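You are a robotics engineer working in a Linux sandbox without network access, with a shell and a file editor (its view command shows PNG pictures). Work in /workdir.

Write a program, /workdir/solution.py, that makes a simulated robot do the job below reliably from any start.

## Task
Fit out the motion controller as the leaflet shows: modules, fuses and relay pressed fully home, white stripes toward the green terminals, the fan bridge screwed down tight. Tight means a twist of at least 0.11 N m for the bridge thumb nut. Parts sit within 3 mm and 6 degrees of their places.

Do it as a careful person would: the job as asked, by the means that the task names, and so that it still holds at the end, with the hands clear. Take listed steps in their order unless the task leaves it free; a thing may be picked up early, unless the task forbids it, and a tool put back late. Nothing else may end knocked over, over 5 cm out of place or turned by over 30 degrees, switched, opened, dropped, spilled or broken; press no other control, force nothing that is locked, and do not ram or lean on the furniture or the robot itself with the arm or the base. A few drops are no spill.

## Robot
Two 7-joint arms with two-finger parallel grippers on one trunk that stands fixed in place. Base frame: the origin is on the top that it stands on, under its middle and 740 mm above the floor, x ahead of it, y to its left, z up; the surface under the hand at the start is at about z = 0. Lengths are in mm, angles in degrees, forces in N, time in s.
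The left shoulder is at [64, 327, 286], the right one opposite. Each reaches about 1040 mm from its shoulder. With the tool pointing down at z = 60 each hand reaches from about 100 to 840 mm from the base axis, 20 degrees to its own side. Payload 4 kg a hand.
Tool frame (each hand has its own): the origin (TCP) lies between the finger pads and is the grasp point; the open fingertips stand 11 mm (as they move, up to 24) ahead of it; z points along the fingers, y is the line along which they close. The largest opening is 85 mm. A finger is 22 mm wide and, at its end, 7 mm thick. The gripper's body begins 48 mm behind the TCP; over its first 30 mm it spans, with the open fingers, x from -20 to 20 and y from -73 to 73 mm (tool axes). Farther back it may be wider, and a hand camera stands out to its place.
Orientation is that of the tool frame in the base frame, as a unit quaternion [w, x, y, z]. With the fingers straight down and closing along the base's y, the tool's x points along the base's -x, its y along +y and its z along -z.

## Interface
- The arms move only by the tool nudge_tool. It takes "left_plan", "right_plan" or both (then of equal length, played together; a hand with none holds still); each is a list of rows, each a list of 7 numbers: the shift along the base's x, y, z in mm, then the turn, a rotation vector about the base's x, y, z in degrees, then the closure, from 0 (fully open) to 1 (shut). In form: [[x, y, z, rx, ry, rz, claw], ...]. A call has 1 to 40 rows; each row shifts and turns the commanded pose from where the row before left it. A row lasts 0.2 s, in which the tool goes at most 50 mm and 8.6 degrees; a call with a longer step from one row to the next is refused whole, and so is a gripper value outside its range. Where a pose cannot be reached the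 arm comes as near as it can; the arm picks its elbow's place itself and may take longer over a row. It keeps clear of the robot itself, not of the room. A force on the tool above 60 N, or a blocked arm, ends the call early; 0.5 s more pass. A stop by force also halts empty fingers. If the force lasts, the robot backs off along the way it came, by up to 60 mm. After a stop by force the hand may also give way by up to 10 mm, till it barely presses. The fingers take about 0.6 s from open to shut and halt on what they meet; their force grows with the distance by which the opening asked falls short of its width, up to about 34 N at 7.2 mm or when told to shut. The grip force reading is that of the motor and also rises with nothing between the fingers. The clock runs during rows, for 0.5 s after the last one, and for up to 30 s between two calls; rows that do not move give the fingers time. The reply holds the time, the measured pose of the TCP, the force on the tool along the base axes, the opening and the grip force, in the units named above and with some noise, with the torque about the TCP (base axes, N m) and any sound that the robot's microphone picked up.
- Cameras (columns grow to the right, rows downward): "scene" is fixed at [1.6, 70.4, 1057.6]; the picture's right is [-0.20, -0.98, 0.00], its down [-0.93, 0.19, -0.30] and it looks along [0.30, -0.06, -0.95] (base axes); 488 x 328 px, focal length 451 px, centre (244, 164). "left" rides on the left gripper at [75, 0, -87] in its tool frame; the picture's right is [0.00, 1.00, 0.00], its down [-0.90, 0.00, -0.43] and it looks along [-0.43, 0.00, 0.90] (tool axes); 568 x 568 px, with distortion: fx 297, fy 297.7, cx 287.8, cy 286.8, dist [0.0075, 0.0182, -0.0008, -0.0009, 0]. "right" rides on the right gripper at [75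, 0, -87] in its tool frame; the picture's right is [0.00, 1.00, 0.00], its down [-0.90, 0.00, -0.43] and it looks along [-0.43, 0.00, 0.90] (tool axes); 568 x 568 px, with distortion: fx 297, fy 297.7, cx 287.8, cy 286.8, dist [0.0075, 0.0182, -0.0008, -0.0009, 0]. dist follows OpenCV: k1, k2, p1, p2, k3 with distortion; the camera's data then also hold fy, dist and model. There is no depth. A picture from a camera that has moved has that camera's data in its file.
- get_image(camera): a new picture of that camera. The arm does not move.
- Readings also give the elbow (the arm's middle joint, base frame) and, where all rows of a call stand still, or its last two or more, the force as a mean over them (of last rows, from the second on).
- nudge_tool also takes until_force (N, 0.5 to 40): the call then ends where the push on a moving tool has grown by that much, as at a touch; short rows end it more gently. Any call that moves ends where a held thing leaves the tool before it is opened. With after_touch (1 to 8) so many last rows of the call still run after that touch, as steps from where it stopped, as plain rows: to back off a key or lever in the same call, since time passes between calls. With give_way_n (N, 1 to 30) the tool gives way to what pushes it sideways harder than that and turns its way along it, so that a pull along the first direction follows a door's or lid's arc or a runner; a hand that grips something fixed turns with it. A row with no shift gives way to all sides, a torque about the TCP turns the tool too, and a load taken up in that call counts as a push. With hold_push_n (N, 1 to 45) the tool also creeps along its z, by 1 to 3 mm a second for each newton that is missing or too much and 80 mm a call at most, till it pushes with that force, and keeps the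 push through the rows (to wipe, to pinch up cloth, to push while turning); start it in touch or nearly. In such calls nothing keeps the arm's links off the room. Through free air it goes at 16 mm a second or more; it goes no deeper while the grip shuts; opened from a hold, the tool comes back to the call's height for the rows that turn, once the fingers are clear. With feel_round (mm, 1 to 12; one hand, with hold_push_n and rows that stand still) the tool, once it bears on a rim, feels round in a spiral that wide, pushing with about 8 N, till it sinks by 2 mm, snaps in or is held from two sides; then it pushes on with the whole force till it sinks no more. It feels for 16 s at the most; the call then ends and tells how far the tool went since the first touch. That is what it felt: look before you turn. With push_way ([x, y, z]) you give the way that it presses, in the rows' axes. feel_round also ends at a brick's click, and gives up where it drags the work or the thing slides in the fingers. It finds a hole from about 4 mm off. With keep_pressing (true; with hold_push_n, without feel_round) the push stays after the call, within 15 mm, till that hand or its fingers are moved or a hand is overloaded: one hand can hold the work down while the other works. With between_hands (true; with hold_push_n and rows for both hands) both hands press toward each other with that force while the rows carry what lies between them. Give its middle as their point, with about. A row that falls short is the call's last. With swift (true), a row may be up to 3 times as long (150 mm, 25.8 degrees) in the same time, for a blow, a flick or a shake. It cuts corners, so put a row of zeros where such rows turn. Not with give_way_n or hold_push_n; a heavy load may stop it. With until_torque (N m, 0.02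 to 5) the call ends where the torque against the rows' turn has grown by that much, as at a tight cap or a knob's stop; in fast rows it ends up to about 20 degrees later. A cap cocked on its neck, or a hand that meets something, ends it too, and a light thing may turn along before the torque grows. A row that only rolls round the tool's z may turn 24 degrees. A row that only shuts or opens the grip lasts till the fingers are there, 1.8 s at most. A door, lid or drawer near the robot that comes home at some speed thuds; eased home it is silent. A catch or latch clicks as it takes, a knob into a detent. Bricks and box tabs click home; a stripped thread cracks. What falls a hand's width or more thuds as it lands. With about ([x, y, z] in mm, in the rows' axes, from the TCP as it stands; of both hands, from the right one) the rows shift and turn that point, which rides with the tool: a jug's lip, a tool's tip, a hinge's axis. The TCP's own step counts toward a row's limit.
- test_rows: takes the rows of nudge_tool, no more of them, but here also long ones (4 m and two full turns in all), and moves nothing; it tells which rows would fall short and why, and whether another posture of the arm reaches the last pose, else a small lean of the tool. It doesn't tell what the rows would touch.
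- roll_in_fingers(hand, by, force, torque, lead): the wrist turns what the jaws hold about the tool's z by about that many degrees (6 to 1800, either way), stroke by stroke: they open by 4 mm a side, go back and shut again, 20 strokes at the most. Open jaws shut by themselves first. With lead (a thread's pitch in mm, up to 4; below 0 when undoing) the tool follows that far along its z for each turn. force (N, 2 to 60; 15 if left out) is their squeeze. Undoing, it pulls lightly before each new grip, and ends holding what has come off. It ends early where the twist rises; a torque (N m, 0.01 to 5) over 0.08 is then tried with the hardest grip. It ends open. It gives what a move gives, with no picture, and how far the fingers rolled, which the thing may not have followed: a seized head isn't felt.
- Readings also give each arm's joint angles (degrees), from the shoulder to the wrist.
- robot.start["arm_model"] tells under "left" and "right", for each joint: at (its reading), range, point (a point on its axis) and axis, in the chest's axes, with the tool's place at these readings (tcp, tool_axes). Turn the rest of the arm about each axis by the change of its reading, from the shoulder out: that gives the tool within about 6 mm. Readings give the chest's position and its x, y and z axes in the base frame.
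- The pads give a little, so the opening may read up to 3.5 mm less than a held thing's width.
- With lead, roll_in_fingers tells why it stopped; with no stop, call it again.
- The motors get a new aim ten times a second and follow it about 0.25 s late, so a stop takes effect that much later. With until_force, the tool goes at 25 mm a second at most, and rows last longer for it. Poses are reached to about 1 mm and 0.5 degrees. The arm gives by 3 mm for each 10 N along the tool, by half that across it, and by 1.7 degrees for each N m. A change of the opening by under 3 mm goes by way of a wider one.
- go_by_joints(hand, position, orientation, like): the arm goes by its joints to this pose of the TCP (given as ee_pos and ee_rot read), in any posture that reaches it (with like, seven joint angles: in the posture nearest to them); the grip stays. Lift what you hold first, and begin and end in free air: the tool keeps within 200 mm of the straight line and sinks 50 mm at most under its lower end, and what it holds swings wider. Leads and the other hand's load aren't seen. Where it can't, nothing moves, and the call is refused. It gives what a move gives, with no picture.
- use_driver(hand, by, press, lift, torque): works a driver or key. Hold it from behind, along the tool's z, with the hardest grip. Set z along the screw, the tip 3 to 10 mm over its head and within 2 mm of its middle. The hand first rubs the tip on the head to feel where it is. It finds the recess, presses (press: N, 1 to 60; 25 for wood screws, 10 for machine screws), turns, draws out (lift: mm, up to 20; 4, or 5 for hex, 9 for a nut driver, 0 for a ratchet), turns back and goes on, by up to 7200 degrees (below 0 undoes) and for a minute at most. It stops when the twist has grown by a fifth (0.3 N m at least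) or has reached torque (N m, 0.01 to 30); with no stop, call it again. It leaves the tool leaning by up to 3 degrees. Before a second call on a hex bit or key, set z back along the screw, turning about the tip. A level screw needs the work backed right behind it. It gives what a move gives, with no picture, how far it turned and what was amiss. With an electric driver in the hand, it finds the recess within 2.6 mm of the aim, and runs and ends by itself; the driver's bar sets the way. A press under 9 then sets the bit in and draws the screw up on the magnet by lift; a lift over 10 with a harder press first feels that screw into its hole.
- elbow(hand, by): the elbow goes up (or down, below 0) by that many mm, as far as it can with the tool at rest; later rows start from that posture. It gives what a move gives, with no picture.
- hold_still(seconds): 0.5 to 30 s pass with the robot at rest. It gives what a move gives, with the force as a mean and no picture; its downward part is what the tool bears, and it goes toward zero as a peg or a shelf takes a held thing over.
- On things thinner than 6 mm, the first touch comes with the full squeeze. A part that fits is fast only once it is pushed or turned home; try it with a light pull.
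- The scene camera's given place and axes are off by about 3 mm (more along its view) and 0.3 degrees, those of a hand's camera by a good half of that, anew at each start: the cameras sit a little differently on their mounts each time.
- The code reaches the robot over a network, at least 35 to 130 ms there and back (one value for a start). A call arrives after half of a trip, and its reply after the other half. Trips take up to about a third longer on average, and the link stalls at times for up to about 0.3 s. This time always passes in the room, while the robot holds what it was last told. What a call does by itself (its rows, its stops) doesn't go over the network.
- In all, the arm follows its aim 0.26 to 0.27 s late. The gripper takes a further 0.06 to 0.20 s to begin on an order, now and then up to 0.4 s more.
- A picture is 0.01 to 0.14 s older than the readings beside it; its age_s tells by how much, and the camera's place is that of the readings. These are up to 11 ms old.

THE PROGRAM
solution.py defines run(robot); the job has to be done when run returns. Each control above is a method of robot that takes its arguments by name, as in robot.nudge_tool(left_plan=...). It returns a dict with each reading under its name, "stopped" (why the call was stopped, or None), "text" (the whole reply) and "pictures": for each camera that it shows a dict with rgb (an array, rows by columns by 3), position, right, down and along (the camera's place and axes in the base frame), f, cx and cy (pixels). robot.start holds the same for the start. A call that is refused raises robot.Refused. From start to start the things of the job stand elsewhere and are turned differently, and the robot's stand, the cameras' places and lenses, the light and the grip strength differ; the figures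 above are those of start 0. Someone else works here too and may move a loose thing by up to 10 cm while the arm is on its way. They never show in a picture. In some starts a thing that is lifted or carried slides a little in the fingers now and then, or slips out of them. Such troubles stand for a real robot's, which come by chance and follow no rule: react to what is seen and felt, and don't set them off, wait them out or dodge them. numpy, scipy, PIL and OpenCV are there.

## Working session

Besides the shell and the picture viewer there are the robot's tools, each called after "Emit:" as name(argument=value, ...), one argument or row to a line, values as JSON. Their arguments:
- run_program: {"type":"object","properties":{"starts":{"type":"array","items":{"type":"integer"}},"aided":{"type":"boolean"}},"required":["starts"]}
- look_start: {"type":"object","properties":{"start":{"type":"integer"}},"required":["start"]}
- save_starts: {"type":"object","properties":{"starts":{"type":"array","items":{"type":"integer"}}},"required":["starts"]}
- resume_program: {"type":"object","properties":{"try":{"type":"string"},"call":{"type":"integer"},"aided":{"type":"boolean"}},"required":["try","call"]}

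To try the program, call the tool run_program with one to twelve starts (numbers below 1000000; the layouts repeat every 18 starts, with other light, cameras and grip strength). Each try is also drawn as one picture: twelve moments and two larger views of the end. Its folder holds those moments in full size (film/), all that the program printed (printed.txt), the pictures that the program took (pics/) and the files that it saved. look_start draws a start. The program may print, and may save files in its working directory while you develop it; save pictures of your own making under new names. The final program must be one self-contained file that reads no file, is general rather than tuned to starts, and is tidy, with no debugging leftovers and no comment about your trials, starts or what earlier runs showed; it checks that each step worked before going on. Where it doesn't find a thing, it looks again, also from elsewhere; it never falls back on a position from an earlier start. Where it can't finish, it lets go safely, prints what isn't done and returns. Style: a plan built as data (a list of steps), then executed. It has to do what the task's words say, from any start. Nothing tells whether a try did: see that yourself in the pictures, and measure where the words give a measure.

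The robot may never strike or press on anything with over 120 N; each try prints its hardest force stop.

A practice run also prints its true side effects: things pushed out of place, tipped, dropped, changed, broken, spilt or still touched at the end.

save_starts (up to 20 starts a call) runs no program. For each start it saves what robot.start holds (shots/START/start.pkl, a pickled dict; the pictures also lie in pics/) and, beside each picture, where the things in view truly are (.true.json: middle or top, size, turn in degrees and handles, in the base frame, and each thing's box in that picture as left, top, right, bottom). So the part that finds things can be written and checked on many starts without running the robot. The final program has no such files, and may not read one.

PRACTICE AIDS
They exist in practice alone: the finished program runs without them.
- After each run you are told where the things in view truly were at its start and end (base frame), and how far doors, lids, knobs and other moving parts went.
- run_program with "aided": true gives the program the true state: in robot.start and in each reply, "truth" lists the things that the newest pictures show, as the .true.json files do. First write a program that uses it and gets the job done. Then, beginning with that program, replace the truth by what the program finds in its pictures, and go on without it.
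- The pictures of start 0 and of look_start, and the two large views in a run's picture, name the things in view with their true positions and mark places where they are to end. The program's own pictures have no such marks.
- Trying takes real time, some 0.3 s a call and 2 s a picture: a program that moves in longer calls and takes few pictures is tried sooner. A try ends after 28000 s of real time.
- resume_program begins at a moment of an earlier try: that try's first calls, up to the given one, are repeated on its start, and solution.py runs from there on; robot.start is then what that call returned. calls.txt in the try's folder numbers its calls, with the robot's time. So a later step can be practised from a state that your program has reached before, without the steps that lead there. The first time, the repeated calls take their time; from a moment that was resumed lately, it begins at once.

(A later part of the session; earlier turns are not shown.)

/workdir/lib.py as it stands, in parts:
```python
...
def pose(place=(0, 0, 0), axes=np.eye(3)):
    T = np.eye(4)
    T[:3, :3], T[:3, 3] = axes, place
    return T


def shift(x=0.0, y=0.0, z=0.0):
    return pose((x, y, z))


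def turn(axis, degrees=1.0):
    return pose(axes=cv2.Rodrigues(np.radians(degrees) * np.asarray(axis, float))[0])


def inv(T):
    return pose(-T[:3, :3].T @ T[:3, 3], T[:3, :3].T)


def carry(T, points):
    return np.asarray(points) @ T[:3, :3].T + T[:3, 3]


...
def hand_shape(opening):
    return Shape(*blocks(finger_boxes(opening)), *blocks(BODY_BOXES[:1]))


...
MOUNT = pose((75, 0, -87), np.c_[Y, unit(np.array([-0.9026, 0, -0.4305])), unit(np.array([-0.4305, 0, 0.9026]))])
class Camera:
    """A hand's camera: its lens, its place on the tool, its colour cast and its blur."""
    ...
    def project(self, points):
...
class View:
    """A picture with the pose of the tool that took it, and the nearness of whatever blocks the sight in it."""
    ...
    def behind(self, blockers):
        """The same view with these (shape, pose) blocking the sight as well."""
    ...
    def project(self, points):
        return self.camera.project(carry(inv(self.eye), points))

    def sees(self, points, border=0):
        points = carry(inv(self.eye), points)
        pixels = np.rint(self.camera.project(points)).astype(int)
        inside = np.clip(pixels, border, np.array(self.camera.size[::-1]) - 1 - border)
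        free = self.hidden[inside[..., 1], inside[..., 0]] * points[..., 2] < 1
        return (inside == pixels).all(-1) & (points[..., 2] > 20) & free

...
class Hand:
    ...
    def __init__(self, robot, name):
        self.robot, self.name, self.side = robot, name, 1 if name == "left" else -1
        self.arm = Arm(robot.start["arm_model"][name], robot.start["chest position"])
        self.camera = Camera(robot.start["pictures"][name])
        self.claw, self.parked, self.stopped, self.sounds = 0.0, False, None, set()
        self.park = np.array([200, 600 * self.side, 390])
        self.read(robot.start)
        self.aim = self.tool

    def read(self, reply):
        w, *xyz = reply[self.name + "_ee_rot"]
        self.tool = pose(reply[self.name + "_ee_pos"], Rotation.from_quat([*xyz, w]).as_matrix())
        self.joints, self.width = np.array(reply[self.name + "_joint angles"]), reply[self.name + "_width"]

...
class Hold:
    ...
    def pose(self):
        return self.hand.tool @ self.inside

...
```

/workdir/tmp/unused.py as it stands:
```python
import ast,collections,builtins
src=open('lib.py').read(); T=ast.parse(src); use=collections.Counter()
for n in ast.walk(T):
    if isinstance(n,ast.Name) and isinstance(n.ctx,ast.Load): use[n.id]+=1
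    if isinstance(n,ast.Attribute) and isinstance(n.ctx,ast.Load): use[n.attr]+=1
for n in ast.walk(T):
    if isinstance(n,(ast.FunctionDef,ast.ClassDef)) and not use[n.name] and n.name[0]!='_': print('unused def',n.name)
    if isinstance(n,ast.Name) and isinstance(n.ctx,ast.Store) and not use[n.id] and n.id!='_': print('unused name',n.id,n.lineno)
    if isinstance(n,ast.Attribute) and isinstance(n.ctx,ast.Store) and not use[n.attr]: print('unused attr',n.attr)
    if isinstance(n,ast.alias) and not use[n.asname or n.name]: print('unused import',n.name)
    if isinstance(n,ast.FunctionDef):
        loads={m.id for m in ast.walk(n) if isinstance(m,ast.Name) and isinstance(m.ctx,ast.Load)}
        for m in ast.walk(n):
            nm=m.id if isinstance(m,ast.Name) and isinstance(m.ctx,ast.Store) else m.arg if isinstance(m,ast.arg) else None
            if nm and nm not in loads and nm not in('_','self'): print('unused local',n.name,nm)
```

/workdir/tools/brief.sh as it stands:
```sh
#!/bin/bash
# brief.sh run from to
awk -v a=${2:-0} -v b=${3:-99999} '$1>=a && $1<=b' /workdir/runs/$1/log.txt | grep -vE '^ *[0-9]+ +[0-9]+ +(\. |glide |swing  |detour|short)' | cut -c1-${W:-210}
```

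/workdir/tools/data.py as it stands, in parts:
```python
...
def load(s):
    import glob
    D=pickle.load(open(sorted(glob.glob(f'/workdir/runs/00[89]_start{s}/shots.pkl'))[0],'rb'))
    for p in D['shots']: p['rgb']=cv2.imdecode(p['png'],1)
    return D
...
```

```bash
cd /workdir; rm tmp/exp.py; echo "105, None, 0" > tmp/dev.txt; cp lib.py solution.py; W=170 tools/brief.sh 036_start86 | tail -70
```

```text
  53     73 locate fan bridge q1.7 a0.83 [ 242.2 -458.9   15. ] T14 yaw139 | err [0.2 0.1 2. ] true T14 yaw139.0 2s
  88    148 locate fan bridge q1.7 a0.86 [ 242.  -458.6   12.7] T14 yaw139 | err [-0.   0.4 -0.3] true T14 yaw139.0 2s
  88    148 survey 45s ['red', 'purple', 'red', 'purple', 'purple'] [('controller', [338.0, -150.0]), ('module tray', [340.0, 90.0]), ('fan bridge', [242.0, -459.0]), ('f
  88    148 ===== blue fuse (15 A socket) 211 MB real 129 cpu 45
 100    187 locate blue fuse q2.4 a0.94 [196.3 -44.8   2.5] T87 yaw-87 | err [ 0.3  0.2 -0.5] true T87 yaw-87.0 1s
 100    187 leg left to [377.2 331.5   2. ] c98+3 tilts 0,0 w1-22 o27.6 grasp [ -0.1 -22.1  14.3] 134s
 112    229 locate relay q1.4 a0.89 [309.4 -26.   11.9] T90 yaw172 | err [ 0.4  0.  -0.1] true T90 yaw-7.0 4s
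 112    229 leg left to [315.9 314.8   2. ] c100+3 tilts 7,7 w15-22 o27.1 grasp [ -0.  -23.4  11.2] 2s
 116    240 seen blue fuse [ 0.5  0.3 -0.   0.  -0.  -0.2] q2.3 a0.00
 127    259 release [ 1.  -0.3 -0.8]
 129    262 ===== blue fuse (15 A socket) 245 MB real 332 cpu 188
 142    277 locate blue fuse q2.3 a0.95 [319.5 306.9   2.5] T87 yaw-149 | err [-0.5 -0.1 -0.5] true T87 yaw-149.0 1s
 142    277 leg right last c68+9 tilts 57,30 w15-22 o27.1 grasp [ 0.  19.6 32.1] 0s
 147    290 seen blue fuse [-0.2 -0.4 -0.   0.   0.   0.1] q2.3 a0.00
 159    315 in hand [ 0.4  0.4  0.2 -0.3  0.1  0.5] [322.3 -70.9  42.2] T0 yaw90 | err [-0.7  0.1  0.2] true T1 yaw-90.0
 159    315 board [-0.  -0.4  0.2] a0.85
 161    318 lowered [0.8 0.8 0.3]
 162    319 release [ 0.4 -0.2 -0.5]
 166    324 board [-0.1  0.6 -0.3] a0.88
 166    324 seen blue fuse [ 0.   0.2  0.3 -0.8 -0.3 -0. ] q1.9 a0.00
 166    324 ===== yellow fuse (20 A socket) 245 MB real 381 cpu 192
 178    338 locate yellow fuse q1.7 a0.90 [406.3 229.5   2.5] T87 yaw-174 | err [ 0.3 -0.5 -0.5] true T87 yaw6.0 1s
 178    338 leg right to [319.1 309.3   2. ] c103+3 tilts 0,0 w1-23 o28.4 grasp [ -0.1 -22.1  14.3] 2s
 190    352 locate relay q1.2 a0.88 [309.3 -25.9  11.9] T90 yaw172 | err [ 0.3  0.1 -0.1] true T90 yaw-7.0 3s
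 190    352 leg right to [319.1 309.3   2. ] c103+3 tilts 0,0 w1-23 o28.4 grasp [ -0.1 -22.1  14.3] 1s
 192    364 seen yellow fuse [0.1 0.  0.  0.  0.  0.2] q2.1 a0.00
 203    383 release [-0.8 -1.  -0.1]
 205    386 ===== yellow fuse (20 A socket) 247 MB real 430 cpu 201
 218    402 locate yellow fuse q2.2 a0.95 [327.9 303.7   2.5] T87 yaw46 | err [-0.1 -0.3 -0.5] true T87 yaw46.0 1s
 218    402 leg right to [408.8 301.5  17.9] c127+1 tilts 15,42 w1-22 o27.2 grasp [-0.  23.4 20.6] 1s
 230    416 locate relay q1.3 a0.88 [309.3 -25.6  11.9] T90 yaw172 | err [ 0.3  0.4 -0.1] true T90 yaw-7.0 4s
 230    416 leg right to [391.9 294.2  17.5] c115+5 tilts 15,42 w1-22 o27.2 grasp [-0.  23.4 20.6] 1s
 230    416 leg right to [ 404.  -585.    11.9] c95+3 tilts 15,15 w1-29 o34.7 grasp [  0.8 -16.5  12.4] 0s
 236    424 seen relay [ 0.1 -0.2  0.  -0.   0.   0.2] q1.2 a0.00
 245    438 REFUSED go_by_joints it found no way there; nothing moved [ 616.7 -124.1  521.7] [ 52.6   0.2  29.9 112.3 -25.2 -11.3 109.3] from [  18.5   63.7  -74.6  100.3
 245    438 REFUSED go_by_joints it found no way there; nothing moved [ 496.  -136.1  370.2] [ 73.5  -9.8  45.8 133.3 -26.8  -9.8 129.7] from [  18.5   63.7  -74.6  100.3
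 245    438 REFUSED go_by_joints it found no way there; nothing moved [ 554.6 -220.   434. ] [ 31.6  -8.1  17.7 124.5 -27.1  -2.9  99. ] from [  18.5   63.7  -74.6  100.3
 245    438 REFUSED go_by_joints it found no way there; nothing moved [390.  -82.4 520.4] [ 91.5 -40.   36.7 135.6 -50.2 -17.2 111.7] from [  18.5   63.7  -74.6  100.3 -1
 245    438 REFUSED go_by_joints it found no way there; nothing moved [435.2  76.4 336.9] [-13.2  14.1 -64.2 121.8 -32.2  -6.  126.1] from [  18.5   63.7  -74.6  100.3 -1
 245    438 REFUSED go_by_joints it found no way there; nothing moved [628.5 -91.5 515.8] [ 59.    7.7  29.4 114.6 -35.6 -30.4 132.9] from [  18.5   63.7  -74.6  100.3 -1
 245    438 REFUSED go_by_joints it found no way there; nothing moved [470.9 -62.  363.2] [ -8.2  -5.6 -41.1 127.6 -54.1  -0.4 138.9] from [  18.5   63.7  -74.6  100.3 -1
 254    456 release [ 0.9  0.2 -0.8]
 256    458 ===== yellow fuse (20 A socket) 247 MB real 490 cpu 212
 267    481 locate yellow fuse q2.2 a0.96 [327.7 303.5   2.5] T87 yaw46 | err [-0.3 -0.5 -0.5] true T87 yaw46.0 1s
 267    481 leg right last c43+15 tilts 57,30 w15-22 o27.1 grasp [ -0.  -19.6  32.1] 0s
 270    492 seen yellow fuse [-0.2 -0.2  0.   0.   0.   0.2] q2.5 a0.00
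 281    512 in hand [ 0.   0.1  0.1 -0.1 -0.1  0. ] [291.9 -71.3  41.4] T0 yaw90 | err [-0.1 -0.3  0.4] true T1 yaw-90.0
 281    512 board [ 0.2 -0.3 -0.1] a0.82
 283    515 lowered [-0.1  0.4  0.6]
 284    516 release [ 0.4 -1.2  0.1]
 288    521 board [ 0.2  0.4 -0. ] a0.87
 288    521 seen yellow fuse [-0.   0.3 -0.1 -1.1  1.3  0.7] q0.6 a0.84
```

```bash
cd /workdir; cmp lib.py solution.py && echo pure; python3 tmp/unused.py; python3 -c "import ast;ast.parse(open('solution.py').read())"; grep -n -E "open\(|truth|pickle|import " solution.py; rm -rf tmp/src_037; cp -r src tmp/src_037
```

```text
pure
unused def run
5:import contextlib
6:import copy
7:import itertools
8:from collections.abc import Callable
9:from dataclasses import dataclass, field, replace
10:from functools import cache, cached_property
12:import cv2
13:import numpy as np
14:from scipy.spatial import ConvexHull, KDTree
15:from scipy.spatial.transform import Rotation
```

Emit:
run_program(
  starts=[90,91,96,97,98,99,101,102,104,105,106,107],
)

```text
start 90: the program ran to its end; ended at 1558 s after 765 calls; force stops 0; side effects: none; picture: runs/037_start90/film.png
truly, at the start (base frame, mm): motion controller middle [303.0, 44.0, 29.0], turned -177.0 degrees; brass spacer middle [466.0, 53.0, 15.0], turned -88.0 degrees; brass spacer middle [418.0, -168.0, 23.0], turned -166.0 degrees; fan bridge middle [388.0, -303.0, 12.0], turned -148.0 degrees; red driver module middle [347.0, 171.0, 11.0], turned -174.0 degrees; purple driver module middle [445.0, 103.0, 11.0], turned -149.0 degrees; red driver module middle [459.0, 173.0, 11.0], turned -95.0 degrees; purple driver module middle [178.0, 371.0, 11.0], turned 111.0 degrees; purple driver module middle [466.0,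 14.0, 11.0], turned 164.0 degrees; blue fuse middle [366.0, 246.0, 11.0], turned -56.0 degrees; yellow fuse middle [410.0, 435.0, 3.0], turned 139.0 degrees; relay middle [227.0, 429.0, 15.0], turned -58.0 degrees; processor module middle [467.0, 271.0, 10.0], turned 165.0 degrees; radio module middle [237.0, 145.0, 10.0], turned 73.0 degrees; bridge thumb nut middle [201.0, -78.0, 8.0], turned 173.0 degrees; bridge thumb nut middle [333.0, -81.0, 10.0], turned -20.0 degrees
truly, at the end (base frame, mm): motion controller middle [302.0, 43.0, 29.0], turned -176.0 degrees; fan bridge middle [304.0, 15.0, 49.0], turned 4.0 degrees; red driver module middle [368.0, 19.0, 25.0], turned -176.0 degrees; purple driver module middle [240.0, 10.0, 25.0], turned -176.0 degrees; relay middle [336.0, 76.0, 30.0], turned -176.0 degrees; processor module middle [286.0, 74.0, 24.0], turned -176.0 degrees; radio module middle [234.0, 70.0, 24.0], turned -176.0 degrees; bridge thumb nut middle [396.0, 21.0, 54.0], turned 164.0 degrees; bridge thumb nut middle [212.0, 8.0, 54.0], turned -134.0 degrees
Fitted: red driver (axis 1 socket)
Fitted: purple driver (axis 2 socket)
Fitted: red driver (axis 3 socket)
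Fitted: purple driver (axis 4 socket)
Fitted: purple driver (axis 5 socket)
Fitted: blue fuse (15 A socket)
Fitted: yellow fuse (20 A socket)
Fitted: relay (relay socket)
Fitted: radio (radio socket)
processor (processor socket): it is not seen to be home
Fitted: processor (processor socket)
spacer (first stud): it has slid too far in the fingers
Fitted: spacer (first stud)
Fitted: spacer (second stud)
Fitted: fan bridge (both studs)
Fitted: thumb nut (first stud)
Fitted: thumb nut (second stud)
The controller is fitted out.

start 91: the program ran to its end; ended at 2027 s after 1046 calls; force stops 0; side effects: none; picture: runs/037_start91/film.png
truly, at the start (base frame, mm): motion controller middle [376.0, -154.0, 29.0], turned -110.0 degrees; brass spacer middle [225.0, -285.0, 15.0], turned 42.0 degrees; brass spacer middle [231.0, -167.0, 15.0], turned -16.0 degrees; fan bridge middle [434.0, -469.0, 15.0], turned 43.0 degrees; red driver module middle [471.0, 52.0, 11.0], turned 63.0 degrees; purple driver module middle [271.0, 248.0, 10.0], turned -164.0 degrees; red driver module middle [167.0, -155.0, 11.0], turned -28.0 degrees; purple driver module middle [217.0, -40.0, 11.0], turned 135.0 degrees; purple driver module middle [221.0, 111.0, 11.0], turned 143.0 degrees; blue fuse middle [310.0, 152.0, 11.0], turned -73.0 degrees; yellow fuse middle [446.0, 6.0, 3.0], turned -147.0 degrees; relay middle [222.0, -101.0, 15.0], turned -150.0 degrees; processor module middle [408.0, 206.0, 13.0], turned 134.0 degrees; radio module middle [227.0, 175.0, 10.0], turned 168.0 degrees; bridge thumb nut middle [194.0, -403.0, 8.0], turned 25.0 degrees; bridge thumb nut middle [182.0, -227.0, 8.0], turned 18.0 degrees
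truly, at the end (base frame, mm): motion controller middle [375.0, -155.0, 29.0], turned -111.0 degrees; brass spacer middle [368.0, -250.0, 27.0], turned 35.0 degrees; fan bridge middle [401.0, -164.0, 49.0], turned 70.0 degrees; red driver module middle [424.0, -105.0, 25.0], turned -111.0 degrees; purple driver module middle [379.0, -225.0, 25.0], turned -111.0 degrees; purple driver module middle [390.0, -195.0, 25.0], turned -111.0 degrees; blue fuse middle [389.0, -76.0, 24.0], turned 69.0 degrees; yellow fuse middle [359.0, -65.0, 24.0], turned 69.0 degrees; relay middle [358.0, -110.0, 29.0], turned -111.0 degrees; processor module middle [340.0, -157.0, 24.0], turned -111.0 degrees; radio module middle [322.0, -205.0, 24.0], turned -111.0 degrees; bridge thumb nut middle [433.0, -79.0, 54.0], turned 105.0 degrees; bridge thumb nut middle [368.0, -251.0, 54.0], turned 21.0 degrees; wiring chart middle [507.0, 730.0, 133.0], turned -90.0 degrees
Fitted: red driver (axis 1 socket)
Fitted: purple driver (axis 2 socket)
Fitted: red driver (axis 3 socket)
Fitted: purple driver (axis 4 socket)
Fitted: purple driver (axis 5 socket)
Fitted: blue fuse (15 A socket)
yellow fuse (20 A socket): the fingers shut to 0 mm, which doesn't fit the part
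yellow fuse (20 A socket): the fingers shut to 0 mm, which doesn't fit the part
yellow fuse (20 A socket): it slipped out of the fingers
Fitted: yellow fuse (20 A socket)
Fitted: relay (relay socket)
radio (radio socket): it slipped out of the fingers
Fitted: radio (radio socket)
Fitted: processor (processor socket)
spacer (first stud): it is not seen to be home
Fitted: spacer (first stud)
Fitted: spacer (second stud)
Fitted: fan bridge (both studs)
Fitted: thumb nut (first stud)
Fitted: thumb nut (second stud)
The controller is fitted out.

start 96: the program ran to its end; ended at 1935 s after 981 calls; force stops 0; side effects: none; picture: runs/037_start96/film.png
truly, at the start (base frame, mm): motion controller middle [255.0, -138.0, 29.0], turned -174.0 degrees; brass spacer middle [421.0, -260.0, 15.0], turned 106.0 degrees; brass spacer middle [470.0, -188.0, 15.0], turned -128.0 degrees; fan bridge middle [348.0, -415.0, 24.0], turned 0.0 degrees; red driver module middle [218.0, 174.0, 11.0], turned 143.0 degrees; purple driver module middle [465.0, -12.0, 10.0], turned 173.0 degrees; red driver module middle [200.0, -277.0, 11.0], turned -93.0 degrees; purple driver module middle [445.0, -42.0, 11.0], turned -51.0 degrees; purple driver module middle [312.0, -6.0, 19.0], turned -5.0 degrees; blue fuse middle [182.0, 105.0, 3.0], turned 46.0 degrees; yellow fuse middle [384.0, 103.0, 21.0], turned 87.0 degrees; relay middle [364.0, 157.0, 23.0], turned -84.0 degrees; processor module middle [208.0, -6.0, 10.0], turned 108.0 degrees; radio module middle [171.0, 59.0, 10.0], turned -30.0 degrees; bridge thumb nut middle [361.0, -539.0, 8.0], turned -80.0 degrees; bridge thumb nut middle [457.0, -279.0, 8.0], turned -94.0 degrees
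truly, at the end (base frame, mm): motion controller middle [255.0, -139.0, 29.0], turned -174.0 degrees; brass spacer middle [349.0, -158.0, 27.0], turned -88.0 degrees; fan bridge middle [258.0, -166.0, 49.0], turned -174.0 degrees; purple driver module middle [194.0, -173.0, 25.0], turned -174.0 degrees; red driver module middle [321.0, -160.0, 25.0], turned -174.0 degrees; purple driver module middle [226.0, -170.0, 25.0], turned -174.0 degrees; yellow fuse middle [328.0, -85.0, 24.0], turned 6.0 degrees; relay middle [288.0, -104.0, 29.0], turned -174.0 degrees; processor module middle [238.0, -108.0, 24.0], turned -174.0 degrees; radio module middle [186.0, -113.0, 24.0], turned -174.0 degrees; bridge thumb nut middle [166.0, -176.0, 54.0], turned -39.0 degrees; bridge thumb nut middle [349.0, -158.0, 54.0], turned 170.0 degrees; green plug middle [153.0, 466.0, 7.0], turned -90.0 degrees; wiring chart middle [507.0, 730.0, 133.0], turned -90.0 degrees
red driver (axis 1 socket): it slipped out of the fingers
Fitted: red driver (axis 1 socket)
purple driver (axis 2 socket): it slipped out of the fingers
Fitted: purple driver (axis 2 socket)
Fitted: red driver (axis 3 socket)
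Fitted: purple driver (axis 4 socket)
Fitted: purple driver (axis 5 socket)
Fitted: blue fuse (15 A socket)
yellow fuse (20 A socket): it is stuck in its holder, and the other hand can't get at the tray
Fitted: yellow fuse (20 A socket)
Fitted: relay (relay socket)
radio (radio socket): it slipped out of the fingers
Fitted: radio (radio socket)
Fitted: processor (processor socket)
Fitted: spacer (first stud)
spacer (second stud): it is not seen to be home
Fitted: spacer (second stud)
Fitted: fan bridge (both studs)
Fitted: thumb nut (first stud)
Fitted: thumb nut (second stud)
The controller is fitted out.

start 97: the program ran to its end; ended at 1632 s after 742 calls; force stops 0; side effects: none; picture: runs/037_start97/film.png
truly, at the start (base frame, mm): motion controller middle [288.0, 0.0, 29.0], turned -90.0 degrees; brass spacer middle [432.0, -272.0, 15.0], turned -92.0 degrees; fan bridge middle [298.0, -328.0, 14.0], turned 115.0 degrees; red driver module middle [404.0, 53.0, 11.0], turned -123.0 degrees; purple driver module middle [117.0, 94.0, 11.0], turned 157.0 degrees; red driver module middle [345.0, 150.0, 19.0], turned 73.0 degrees; purple driver module middle [418.0, 259.0, 11.0], turned 69.0 degrees; purple driver module middle [206.0, 368.0, 11.0], turned 73.0 degrees; blue fuse middle [185.0, -111.0, 3.0], turned -55.0 degrees; yellow fuse middle [142.0, 21.0, 3.0], turned 148.0 degrees; relay middle [388.0, 95.0, 15.0], turned -12.0 degrees; processor module middle [144.0, 214.0, 10.0], turned 63.0 degrees; radio module middle [414.0, 146.0, 10.0], turned -36.0 degrees; bridge thumb nut middle [158.0, 96.0, 8.0], turned -6.0 degrees; bridge thumb nut middle [399.0, -22.0, 8.0], turned 176.0 degrees; controller leaflet middle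 [558.0, -71.0, 133.0], turned -88.0 degrees
truly, at the end (base frame, mm): motion controller middle [288.0, 0.0, 29.0], turned -90.0 degrees; brass spacer middle [316.0, -92.0, 27.0], turned -63.0 degrees; fan bridge middle [316.0, 0.0, 49.0], turned -90.0 degrees; red driver module middle [316.0, 64.0, 25.0], turned -90.0 degrees; purple driver module middle [316.0, -32.0, 25.0], turned -90.0 degrees; blue fuse middle [274.0, 77.0, 24.0], turned 90.0 degrees; yellow fuse middle [242.0, 78.0, 24.0], turned -90.0 degrees; relay middle [256.0, 36.0, 30.0], turned -90.0 degrees; processor module middle [256.0, -14.0, 24.0], turned -90.0 degrees; radio module middle [256.0, -66.0, 24.0], turned -90.0 degrees; bridge thumb nut middle [316.0, -92.0, 54.0], turned -39.0 degrees; bridge thumb nut middle [316.0, 92.0, 54.0], turned -168.0 degrees; green plug middle [103.0, 616.0, 7.0], turned -90.0 degrees
Fitted: red driver (axis 1 socket)
Fitted: purple driver (axis 2 socket)
Fitted: red driver (axis 3 socket)
Fitted: purple driver (axis 4 socket)
Fitted: purple driver (axis 5 socket)
Fitted: blue fuse (15 A socket)
Fitted: yellow fuse (20 A socket)
Fitted: relay (relay socket)
Fitted: radio (radio socket)
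Fitted: processor (processor socket)
spacer (first stud): it is not seen to be home
Fitted: spacer (first stud)
Fitted: spacer (second stud)
Fitted: fan bridge (both studs)
Fitted: thumb nut (first stud)
Fitted: thumb nut (second stud)
The controller is fitted out.

start 98: the program ran to its end; ended at 1735 s after 863 calls; force stops 0; side effects: none; picture: runs/037_start98/film.png
truly, at the start (base frame, mm): motion controller middle [378.0, -146.0, 29.0], turned 92.0 degrees; brass spacer middle [329.0, -520.0, 15.0], turned -126.0 degrees; brass spacer middle [469.0, -376.0, 15.0], turned -134.0 degrees; fan bridge middle [189.0, -385.0, 8.0], turned 96.0 degrees; red driver module middle [197.0, -12.0, 11.0], turned 90.0 degrees; purple driver module middle [231.0, 220.0, 11.0], turned 33.0 degrees; red driver module middle [459.0, 109.0, 8.0], turned 53.0 degrees; purple driver module middle [186.0, 50.0, 11.0], turned 79.0 degrees; purple driver module middle [223.0, -142.0, 11.0], turned 82.0 degrees; blue fuse middle [228.0, 28.0, 3.0], turned 98.0 degrees; yellow fuse middle [209.0, -75.0, 3.0], turned -94.0 degrees; relay middle [194.0, 131.0, 15.0], turned 116.0 degrees; processor module middle [352.0, 51.0, 21.0], turned -90.0 degrees; radio module middle [463.0, 80.0, 10.0], turned -117.0 degrees; bridge thumb nut middle [291.0, -437.0, 16.0], turned -112.0 degrees; bridge thumb nut middle [380.0, -437.0, 16.0], turned 145.0 degrees
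truly, at the end (base frame, mm): motion controller middle [377.0, -148.0, 29.0], turned 92.0 degrees; brass spacer middle [351.0, -240.0, 27.0], turned -78.0 degrees; fan bridge middle [349.0, -148.0, 49.0], turned 92.0 degrees; purple driver module middle [347.0, -85.0, 25.0], turned 91.0 degrees; purple driver module middle [350.0, -181.0, 25.0], turned 91.0 degrees; blue fuse middle [393.0, -225.0, 24.0], turned -88.0 degrees; yellow fuse middle [425.0, -225.0, 24.0], turned -88.0 degrees; relay middle [410.0, -183.0, 29.0], turned 92.0 degrees; processor module middle [408.0, -133.0, 24.0], turned 92.0 degrees; radio module middle [407.0, -81.0, 24.0], turned 92.0 degrees; bridge thumb nut middle [346.0, -57.0, 54.0], turned -106.0 degrees; bridge thumb nut middle [352.0, -241.0, 54.0], turned 73.0 degrees; green plug middle [153.0, 466.0, 7.0], turned -90.0 degrees
Fitted: red driver (axis 1 socket)
Fitted: purple driver (axis 2 socket)
Fitted: red driver (axis 3 socket)
purple driver (axis 4 socket): the fingers shut to 0 mm, which doesn't fit the part
Fitted: purple driver (axis 4 socket)
Fitted: purple driver (axis 5 socket)
Fitted: blue fuse (15 A socket)
Fitted: yellow fuse (20 A socket)
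Fitted: relay (relay socket)
Fitted: radio (radio socket)
Fitted: processor (processor socket)
spacer (first stud): it is not seen to be home
Fitted: spacer (first stud)
Fitted: spacer (second stud)
Fitted: fan bridge (both studs)
Fitted: thumb nut (first stud)
Fitted: thumb nut (second stud)
The controller is fitted out.

start 99: the program ran to its end; ended at 2140 s after 1160 calls; force stops 0; side effects: none; picture: runs/037_start99/film.png
truly, at the start (base frame, mm): motion controller middle [370.0, -185.0, 29.0], turned -180.0 degrees; brass spacer middle [227.0, -228.0, 15.0], turned -146.0 degrees; brass spacer middle [236.0, -174.0, 15.0], turned 39.0 degrees; fan bridge middle [353.0, -467.0, 15.0], turned 94.0 degrees; red driver module middle [458.0, 65.0, 11.0], turned 69.0 degrees; purple driver module middle [209.0, -96.0, 11.0], turned -59.0 degrees; red driver module middle [461.0, 1.0, 11.0], turned -62.0 degrees; purple driver module middle [258.0, 258.0, 8.0], turned 110.0 degrees; purple driver module middle [250.0, 148.0, 19.0], turned 153.0 degrees; blue fuse middle [475.0, 165.0, 3.0], turned -9.0 degrees; yellow fuse middle [413.0, -31.0, 3.0], turned -139.0 degrees; relay middle [371.0, 142.0, 24.0], turned 94.0 degrees; processor module middle [198.0, 105.0, 10.0], turned -51.0 degrees; radio module middle [280.0, 223.0, 10.0], turned 91.0 degrees; bridge thumb nut middle [200.0, -367.0, 8.0], turned -52.0 degrees; bridge thumb nut middle [449.0, -437.0, 16.0], turned 95.0 degrees
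truly, at the end (base frame, mm): motion controller middle [369.0, -184.0, 29.0], turned -180.0 degrees; brass spacer middle [461.0, -211.0, 27.0], turned 169.0 degrees; brass spacer middle [277.0, -212.0, 27.0], turned 68.0 degrees; fan bridge middle [369.0, -212.0, 49.0], turned -180.0 degrees; red driver module middle [369.0, -212.0, 25.0], turned -180.0 degrees; purple driver module middle [401.0, -212.0, 25.0], turned -180.0 degrees; red driver module middle [433.0, -212.0, 25.0], turned -180.0 degrees; purple driver module middle [305.0, -213.0, 25.0], turned -180.0 degrees; purple driver module middle [337.0, -212.0, 25.0], turned -180.0 degrees; blue fuse middle [447.0, -170.0, 24.0], turned 0.0 degrees; yellow fuse middle [447.0, -138.0, 24.0], turned -180.0 degrees; relay middle [405.0, -151.0, 30.0], turned -179.0 degrees; processor module middle [355.0, -152.0, 24.0], turned -180.0 degrees; radio module middle [303.0, -153.0, 24.0], turned -180.0 degrees; bridge thumb nut middle [277.0, -213.0, 54.0], turned 70.0 degrees; bridge thumb nut middle [461.0, -212.0, 54.0], turned 104.0 degrees
Fitted: red driver (axis 1 socket)
Fitted: purple driver (axis 2 socket)
Fitted: red driver (axis 3 socket)
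Fitted: purple driver (axis 4 socket)
Fitted: purple driver (axis 5 socket)
Fitted: blue fuse (15 A socket)
Fitted: yellow fuse (20 A socket)
relay (relay socket): it is not seen to be home
Fitted: relay (relay socket)
radio (radio socket): it slipped out of the fingers
radio (radio socket): the fingers shut to 0 mm, which doesn't fit the part
radio (radio socket): it is stuck
Fitted: radio (radio socket)
Fitted: processor (processor socket)
spacer (first stud): it slipped out of the fingers
Fitted: spacer (first stud)
Fitted: spacer (second stud)
Fitted: fan bridge (both studs)
Fitted: thumb nut (first stud)
thumb nut (second stud): it slipped out of the fingers
Fitted: thumb nut (second stud)
The controller is fitted out.

start 101: the program ran to its end; ended at 1514 s after 730 calls; force stops 0; side effects: none; picture: runs/037_start101/film.png
truly, at the start (base frame, mm): motion controller middle [298.0, -15.0, 29.0], turned -95.0 degrees; brass spacer middle [391.0, -150.0, 23.0], turned 86.0 degrees; brass spacer middle [321.0, -209.0, 23.0], turned -101.0 degrees; fan bridge middle [308.0, -352.0, 13.0], turned -116.0 degrees; red driver module middle [351.0, 383.0, 11.0], turned 1.0 degrees; purple driver module middle [200.0, 353.0, 11.0], turned 164.0 degrees; red driver module middle [152.0, -154.0, 11.0], turned 15.0 degrees; purple driver module middle [356.0, 312.0, 19.0], turned 134.0 degrees; purple driver module middle [158.0, 47.0, 11.0], turned -142.0 degrees; blue fuse middle [379.0, 257.0, 10.0], turned 103.0 degrees; yellow fuse middle [364.0, 151.0, 11.0], turned -52.0 degrees; relay middle [257.0, 149.0, 23.0], turned -128.0 degrees; processor module middle [404.0, 353.0, 10.0], turned 15.0 degrees; radio module middle [245.0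, 386.0, 10.0], turned 134.0 degrees; bridge thumb nut middle [406.0, 11.0, 8.0], turned 122.0 degrees; bridge thumb nut middle [407.0, -46.0, 8.0], turned -171.0 degrees
truly, at the end (base frame, mm): motion controller middle [298.0, -15.0, 29.0], turned -95.0 degrees; fan bridge middle [326.0, -17.0, 49.0], turned -95.0 degrees; purple driver module middle [320.0, -81.0, 25.0], turned -95.0 degrees; red driver module middle [331.0, 46.0, 25.0], turned -95.0 degrees; relay middle [268.0, 24.0, 30.0], turned -95.0 degrees; processor module middle [265.0, -26.0, 24.0], turned -95.0 degrees; radio module middle [260.0, -78.0, 24.0], turned -96.0 degrees; bridge thumb nut middle [334.0, 74.0, 54.0], turned 112.0 degrees; bridge thumb nut middle [318.0, -109.0, 54.0], turned 21.0 degrees
Fitted: red driver (axis 1 socket)
Fitted: purple driver (axis 2 socket)
Fitted: red driver (axis 3 socket)
Fitted: purple driver (axis 4 socket)
Fitted: purple driver (axis 5 socket)
Fitted: blue fuse (15 A socket)
Fitted: yellow fuse (20 A socket)
Fitted: relay (relay socket)
Fitted: radio (radio socket)
Fitted: processor (processor socket)
Fitted: spacer (first stud)
Fitted: spacer (second stud)
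Fitted: fan bridge (both studs)
Fitted: thumb nut (first stud)
Fitted: thumb nut (second stud)
The controller is fitted out.

start 102: the program ran to its end; ended at 1969 s after 1044 calls; force stops 0; side effects: none; picture: runs/037_start102/film.png
truly, at the start (base frame, mm): motion controller middle [338.0, -100.0, 29.0], turned -90.0 degrees; brass spacer middle [209.0, -373.0, 15.0], turned 130.0 degrees; brass spacer middle [218.0, -184.0, 15.0], turned -16.0 degrees; fan bridge middle [391.0, -469.0, 13.0], turned 146.0 degrees; red driver module middle [435.0, 11.0, 11.0], turned -148.0 degrees; purple driver module middle [308.0, 285.0, 11.0], turned -9.0 degrees; red driver module middle [193.0, -30.0, 11.0], turned 121.0 degrees; purple driver module middle [435.0, -93.0, 11.0], turned 148.0 degrees; purple driver module middle [212.0, 68.0, 10.0], turned -41.0 degrees; blue fuse middle [376.0, 231.0, 11.0], turned 80.0 degrees; yellow fuse middle [268.0, 257.0, 3.0], turned 117.0 degrees; relay middle [202.0, 142.0, 12.0], turned -165.0 degrees; processor module middle [357.0, 160.0, 18.0], turned 166.0 degrees; radio module middle [289.0, 45.0, 18.0], turned 164.0 degrees; bridge thumb nut middle [263.0, -421.0, 16.0], turned -1.0 degrees; bridge thumb nut middle [407.0, -317.0, 16.0], turned -153.0 degrees
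truly, at the end (base frame, mm): motion controller middle [337.0, -99.0, 29.0], turned -91.0 degrees; brass spacer middle [364.0, -191.0, 27.0], turned -6.0 degrees; fan bridge middle [365.0, -99.0, 49.0], turned -91.0 degrees; red driver module middle [366.0, -36.0, 25.0], turned -91.0 degrees; blue fuse middle [324.0, -21.0, 24.0], turned 89.0 degrees; yellow fuse middle [292.0, -20.0, 24.0], turned 89.0 degrees; relay middle [305.0, -63.0, 29.0], turned -91.0 degrees; processor module middle [304.0, -113.0, 25.0], turned -91.0 degrees; radio module middle [304.0, -165.0, 24.0], turned -91.0 degrees; bridge thumb nut middle [364.0, -192.0, 54.0], turned 8.0 degrees; bridge thumb nut middle [366.0, -8.0, 54.0], turned 65.0 degrees
Fitted: red driver (axis 1 socket)
Fitted: purple driver (axis 2 socket)
Fitted: red driver (axis 3 socket)
Fitted: purple driver (axis 4 socket)
purple driver (axis 5 socket): it slipped out of the fingers
Fitted: purple driver (axis 5 socket)
Fitted: blue fuse (15 A socket)
yellow fuse (20 A socket): the fingers shut to 0 mm, which doesn't fit the part
Fitted: yellow fuse (20 A socket)
Fitted: relay (relay socket)
Fitted: radio (radio socket)
Fitted: processor (processor socket)
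Fitted: spacer (first stud)
Fitted: spacer (second stud)
Fitted: fan bridge (both studs)
Fitted: thumb nut (first stud)
Fitted: thumb nut (second stud)
The controller is fitted out.

start 104: the program ran to its end; ended at 1746 s after 885 calls; force stops 0; side effects: none; picture: runs/037_start104/film.png
truly, at the start (base frame, mm): motion controller middle [338.0, -150.0, 29.0], turned -90.0 degrees; brass spacer middle [229.0, -270.0, 15.0], turned -109.0 degrees; brass spacer middle [472.0, -512.0, 15.0], turned -53.0 degrees; fan bridge middle [242.0, -459.0, 13.0], turned 139.0 degrees; red driver module middle [249.0, 102.0, 19.0], turned -167.0 degrees; purple driver module middle [248.0, 222.0, 11.0], turned -115.0 degrees; red driver module middle [178.0, 160.0, 11.0], turned -93.0 degrees; purple driver module middle [350.0, 44.0, 19.0], turned 25.0 degrees; purple driver module middle [469.0, -185.0, 11.0], turned -38.0 degrees; blue fuse middle [196.0, -45.0, 3.0], turned -87.0 degrees; yellow fuse middle [406.0, 230.0, 3.0], turned 6.0 degrees; relay middle [309.0, -26.0, 12.0], turned -7.0 degrees; processor module middle [449.0, 136.0, 13.0], turned 13.0 degrees; radio module middle [407.0, -9.0, 18.0], turned 27.0 degrees; bridge thumb nut middle [214.0, -173.0, 8.0], turned -44.0 degrees; bridge thumb nut middle [475.0, -66.0, 8.0], turned -85.0 degrees
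truly, at the end (base frame, mm): motion controller middle [334.0, -149.0, 29.0], turned -89.0 degrees; brass spacer middle [360.0, -57.0, 27.0], turned -93.0 degrees; brass spacer middle [364.0, -241.0, 27.0], turned -80.0 degrees; fan bridge middle [363.0, -149.0, 49.0], turned 91.0 degrees; red driver module middle [361.0, -85.0, 25.0], turned -89.0 degrees; purple driver module middle [364.0, -213.0, 25.0], turned -89.0 degrees; purple driver module middle [363.0, -181.0, 25.0], turned -89.0 degrees; purple driver module middle [362.0, -117.0, 25.0], turned -89.0 degrees; blue fuse middle [319.0, -71.0, 24.0], turned -89.0 degrees; relay middle [302.0, -114.0, 29.0], turned -89.0 degrees; processor module middle [303.0, -164.0, 24.0], turned -88.0 degrees; radio module middle [304.0, -216.0, 24.0], turned -89.0 degrees; bridge thumb nut middle [364.0, -241.0, 54.0], turned -28.0 degrees; bridge thumb nut middle [360.0, -57.0, 54.0], turned 155.0 degrees
Fitted: red driver (axis 1 socket)
Fitted: purple driver (axis 2 socket)
Fitted: red driver (axis 3 socket)
Fitted: purple driver (axis 4 socket)
Fitted: purple driver (axis 5 socket)
Fitted: blue fuse (15 A socket)
Fitted: yellow fuse (20 A socket)
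Fitted: relay (relay socket)
Fitted: radio (radio socket)
Fitted: processor (processor socket)
Fitted: spacer (first stud)
Fitted: spacer (second stud)
Fitted: fan bridge (both studs)
thumb nut (first stud): the board is not where it was
Fitted: thumb nut (first stud)
Fitted: thumb nut (second stud)
The controller is fitted out.

start 105: the program ran to its end; ended at 1845 s after 961 calls; force stops 0; side effects: none; picture: runs/037_start105/film.png
truly, at the start (base frame, mm): motion controller middle [331.0, -253.0, 29.0], turned 83.0 degrees; brass spacer middle [301.0, -560.0, 23.0], turned -69.0 degrees; brass spacer middle [371.0, -615.0, 15.0], turned 140.0 degrees; fan bridge middle [257.0, -452.0, 16.0], turned -179.0 degrees; red driver module middle [218.0, 118.0, 11.0], turned -35.0 degrees; purple driver module middle [202.0, -348.0, 11.0], turned -132.0 degrees; red driver module middle [452.0, -204.0, 11.0], turned 136.0 degrees; purple driver module middle [445.0, 89.0, 11.0], turned 170.0 degrees; purple driver module middle [448.0, -74.0, 11.0], turned -142.0 degrees; blue fuse middle [228.0, -88.0, 3.0], turned 178.0 degrees; yellow fuse middle [194.0, -118.0, 3.0], turned 139.0 degrees; relay middle [170.0, -37.0, 15.0], turned -178.0 degrees; processor module middle [205.0, 20.0, 10.0], turned 143.0 degrees; radio module middle [480.0, -6.0, 10.0], turned 126.0 degrees; bridge thumb nut middle [189.0, -266.0, 8.0], turned -33.0 degrees; bridge thumb nut middle [200.0, -203.0, 8.0], turned 106.0 degrees
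truly, at the end (base frame, mm): motion controller middle [331.0, -253.0, 29.0], turned 83.0 degrees; brass spacer middle [292.0, -341.0, 27.0], turned 58.0 degrees; fan bridge middle [303.0, -249.0, 49.0], turned 83.0 degrees; purple driver module middle [310.0, -186.0, 25.0], turned 84.0 degrees; red driver module middle [296.0, -313.0, 25.0], turned 83.0 degrees; purple driver module middle [299.0, -281.0, 25.0], turned 83.0 degrees; blue fuse middle [336.0, -332.0, 24.0], turned -97.0 degrees; yellow fuse middle [368.0, -335.0, 24.0], turned 83.0 degrees; relay middle [359.0, -292.0, 30.0], turned 83.0 degrees; processor module middle [364.0, -242.0, 24.0], turned 83.0 degrees; radio module middle [370.0, -191.0, 24.0], turned 84.0 degrees; bridge thumb nut middle [313.0, -158.0, 54.0], turned -68.0 degrees; bridge thumb nut middle [292.0, -341.0, 54.0], turned 112.0 degrees; wiring chart middle [507.0, 630.0, 133.0], turned -90.0 degrees; fan parts board middle [363.0, -481.0, 10.0], turned -93.0 degrees
Fitted: red driver (axis 1 socket)
Fitted: purple driver (axis 2 socket)
Fitted: red driver (axis 3 socket)
Fitted: purple driver (axis 4 socket)
Fitted: purple driver (axis 5 socket)
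blue fuse (15 A socket): it slipped out of the fingers
blue fuse (15 A socket): it slipped out of the fingers
blue fuse (15 A socket): it slipped out of the fingers
Fitted: blue fuse (15 A socket)
Fitted: yellow fuse (20 A socket)
Fitted: relay (relay socket)
Fitted: radio (radio socket)
Fitted: processor (processor socket)
Fitted: spacer (first stud)
Fitted: spacer (second stud)
Fitted: fan bridge (both studs)
Fitted: thumb nut (first stud)
Fitted: thumb nut (second stud)
The controller is fitted out.

start 106: the program ran to its end; ended at 1829 s after 927 calls; force stops 0; side effects: none; picture: runs/037_start106/film.png
truly, at the start (base frame, mm): motion controller middle [230.0, 97.0, 29.0], turned -148.0 degrees; brass spacer middle [391.0, -117.0, 23.0], turned -33.0 degrees; brass spacer middle [378.0, -6.0, 15.0], turned -99.0 degrees; fan bridge middle [328.0, -250.0, 8.0], turned -5.0 degrees; red driver module middle [266.0, 460.0, 11.0], turned 123.0 degrees; purple driver module middle [250.0, 401.0, 19.0], turned -5.0 degrees; red driver module middle [422.0, 152.0, 11.0], turned 120.0 degrees; purple driver module middle [353.0, 424.0, 19.0], turned 79.0 degrees; purple driver module middle [337.0, 499.0, 11.0], turned -93.0 degrees; blue fuse middle [377.0, 74.0, 3.0], turned 77.0 degrees; yellow fuse middle [300.0, 486.0, 3.0], turned 79.0 degrees; relay middle [150.0, 405.0, 12.0], turned -7.0 degrees; processor module middle [408.0, 256.0, 10.0], turned -80.0 degrees; radio module middle [412.0, 388.0, 10.0], turned -41.0 degrees; bridge thumb nut middle [153.0, -173.0, 8.0], turned -84.0 degrees; bridge thumb nut middle [106.0, -86.0, 8.0], turned -11.0 degrees
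truly, at the end (base frame, mm): motion controller middle [230.0, 98.0, 29.0], turned -148.0 degrees; fan bridge middle [244.0, 74.0, 49.0], turned 32.0 degrees; red driver module middle [245.0, 74.0, 25.0], turned -148.0 degrees; purple driver module middle [191.0, 40.0, 25.0], turned -148.0 degrees; red driver module middle [299.0, 107.0, 25.0], turned -148.0 degrees; blue fuse middle [289.0, 151.0, 24.0], turned 32.0 degrees; yellow fuse middle [272.0, 178.0, 24.0], turned 32.0 degrees; relay middle [244.0, 144.0, 29.0], turned -148.0 degrees; processor module middle [201.0, 118.0, 24.0], turned -148.0 degrees; radio module middle [157.0, 90.0, 24.0], turned -148.0 degrees; bridge thumb nut middle [166.0, 25.0, 54.0], turned -122.0 degrees; bridge thumb nut middle [323.0, 122.0, 54.0], turned 92.0 degrees
Fitted: red driver (axis 1 socket)
Fitted: purple driver (axis 2 socket)
red driver (axis 3 socket): it slipped out of the fingers
Fitted: red driver (axis 3 socket)
Fitted: purple driver (axis 4 socket)
Fitted: purple driver (axis 5 socket)
blue fuse (15 A socket): it slipped out of the fingers
Fitted: blue fuse (15 A socket)
Fitted: yellow fuse (20 A socket)
Fitted: relay (relay socket)
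Fitted: radio (radio socket)
Fitted: processor (processor socket)
Fitted: spacer (first stud)
Fitted: spacer (second stud)
Fitted: fan bridge (both studs)
Fitted: thumb nut (first stud)
Fitted: thumb nut (second stud)
The controller is fitted out.

start 107: the program ran to its end; ended at 1422 s after 683 calls; force stops 0; side effects: none; picture: runs/037_start107/film.png
truly, at the start (base frame, mm): motion controller middle [342.0, -47.0, 29.0], turned -89.0 degrees; brass spacer middle [470.0, -206.0, 15.0], turned -42.0 degrees; brass spacer middle [450.0, -149.0, 15.0], turned -65.0 degrees; fan bridge middle [411.0, -371.0, 18.0], turned -144.0 degrees; red driver module middle [181.0, 201.0, 11.0], turned 48.0 degrees; purple driver module middle [248.0, 343.0, 11.0], turned 15.0 degrees; red driver module middle [454.0, -20.0, 11.0], turned 177.0 degrees; purple driver module middle [393.0, 314.0, 8.0], turned 81.0 degrees; purple driver module middle [460.0, -67.0, 11.0], turned -178.0 degrees; blue fuse middle [463.0, 182.0, 3.0], turned 155.0 degrees; yellow fuse middle [421.0, 216.0, 11.0], turned 120.0 degrees; relay middle [333.0, 366.0, 15.0], turned -89.0 degrees; processor module middle [220.0, 43.0, 10.0], turned 97.0 degrees; radio module middle [238.0, -20.0, 10.0], turned -15.0 degrees; bridge thumb nut middle [435.0, -195.0, 16.0], turned 25.0 degrees; bridge thumb nut middle [200.0, -155.0, 8.0], turned -105.0 degrees
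truly, at the end (base frame, mm): motion controller middle [342.0, -47.0, 29.0], turned -89.0 degrees; brass spacer middle [372.0, -138.0, 27.0], turned 29.0 degrees; brass spacer middle [369.0, 46.0, 27.0], turned -23.0 degrees; fan bridge middle [370.0, -46.0, 49.0], turned -89.0 degrees; purple driver module middle [371.0, -78.0, 25.0], turned -89.0 degrees; red driver module middle [369.0, 18.0, 25.0], turned -89.0 degrees; purple driver module middle [372.0, -110.0, 25.0], turned -89.0 degrees; purple driver module middle [369.0, -14.0, 25.0], turned -89.0 degrees; blue fuse middle [327.0, 31.0, 24.0], turned 91.0 degrees; relay middle [309.0, -11.0, 30.0], turned -88.0 degrees; processor module middle [310.0, -61.0, 24.0], turned -89.0 degrees; radio module middle [311.0, -113.0, 24.0], turned -89.0 degrees; bridge thumb nut middle [368.0, 46.0, 54.0], turned -104.0 degrees; bridge thumb nut middle [372.0, -138.0, 54.0], turned -96.0 degrees
Fitted: red driver (axis 1 socket)
Fitted: purple driver (axis 2 socket)
Fitted: red driver (axis 3 socket)
Fitted: purple driver (axis 4 socket)
Fitted: purple driver (axis 5 socket)
Fitted: blue fuse (15 A socket)
Fitted: yellow fuse (20 A socket)
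Fitted: relay (relay socket)
Fitted: radio (radio socket)
Fitted: processor (processor socket)
Fitted: spacer (first stud)
Fitted: spacer (second stud)
Fitted: fan bridge (both studs)
Fitted: thumb nut (first stud)
Fitted: thumb nut (second stud)
The controller is fitted out.
```

```bash
cd /workdir; cat > tmp/boards.py <<'E'
import sys, json, glob, os, cv2, numpy as np
sys.path.insert(0,'/workdir')
from lib import *
batch=sys.argv[1]; boards=eval(sys.argv[2]); back=eval(sys.argv[3]); z=float(sys.argv[4])
ims=[]
for n,(x,y,yaw) in boards.items():
    B=shift(x,y,0)@turn(Z,yaw)
    pics=sorted(glob.glob(f'runs/{batch}_start{n}/pics/*_[lr]*.png'),key=lambda p:int(os.path.basename(p).split('_')[0]))
    js=[json.load(open(p[:-4]+'.json')) for p in pics]
    eyes=[pose(j['position'],np.array([j['right'],j['down'],j['along']]).T) for j in js]
    tcps=np.array([carry(inv(B),(e@inv(MOUNT))[:3,3]) for e in eyes])
    if back:
        k=[i for i,t in enumerate(tcps) if np.hypot(t[0]-14,t[1]+32)<4 and 95<t[2]<125][-1]
        e=[i for i,t in enumerate(tcps) if i>k and np.hypot(t[0],t[1]-28)<5 and t[2]<110][0]
        cand=range(k,e)
    else: cand=range(len(pics)-1,len(pics))
    u,v=np.meshgrid(np.arange(-108,108,0.5),np.arange(72,-72,-0.5)); P=carry(B,np.dstack([u,v,u*0+z]))
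    best=None
    for i in cand:
        cam=Camera(dict(js[i],rgb=np.zeros((568,568,3)))); tool=eyes[i]@inv(MOUNT)
        vw=View(cam,None,tool).behind([(hand_shape(85),tool)]); s=vw.sees(P[::8,::8]).mean()-0.5*(tcps[i][2]<100 and abs(abs(tcps[i][0])-92)<4)
        if best is None or s>best[0]: best=(s,i,vw)
    px=best[2].project(P).astype(np.float32); im=cv2.remap(cv2.imread(pics[best[1]]),px[...,0],px[...,1],cv2.INTER_CUBIC)
    im=np.uint8(255*(im/255)**0.7); cv2.putText(im,str(n),(3,16),0,0.6,(0,255,255),2); ims.append(im)
while len(ims)%4: ims.append(ims[0]*0)
cv2.imwrite(sys.argv[5],np.vstack([np.hstack(ims[i:i+4]) for i in range(0,len(ims),4)]))
E
B="{90:(302,43,-176),91:(375,-155,-111),96:(255,-139,-174),97:(288,0,-90),98:(377,-148,92),99:(369,-184,-180),101:(298,-15,-95),102:(337,-99,-91),104:(338,-150,-90),105:(331,-253,83),106:(230,98,-148),107:(342,-47,-89)}"; python3 tmp/boards.py 037 "$B" 1 26 tmp/m.png; python3 tmp/boards.py 037 "$B" 0 44 tmp/m2.png
```

```text
Traceback (most recent call last):
  File "/workdir/tmp/boards.py", line 13, in <module>
    k=[i for i,t in enumerate(tcps) if np.hypot(t[0]-14,t[1]+32)<4 and 95<t[2]<125][-1]
      ~~~~~~~~~~~~~~~~~~~~~~~~~~~~~~~~~~~~~~~~~~~~~~~~~~~~~~~~~~~~~~~~~~~~~~~~~~~~~^^^^
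IndexError: list index out of range
```

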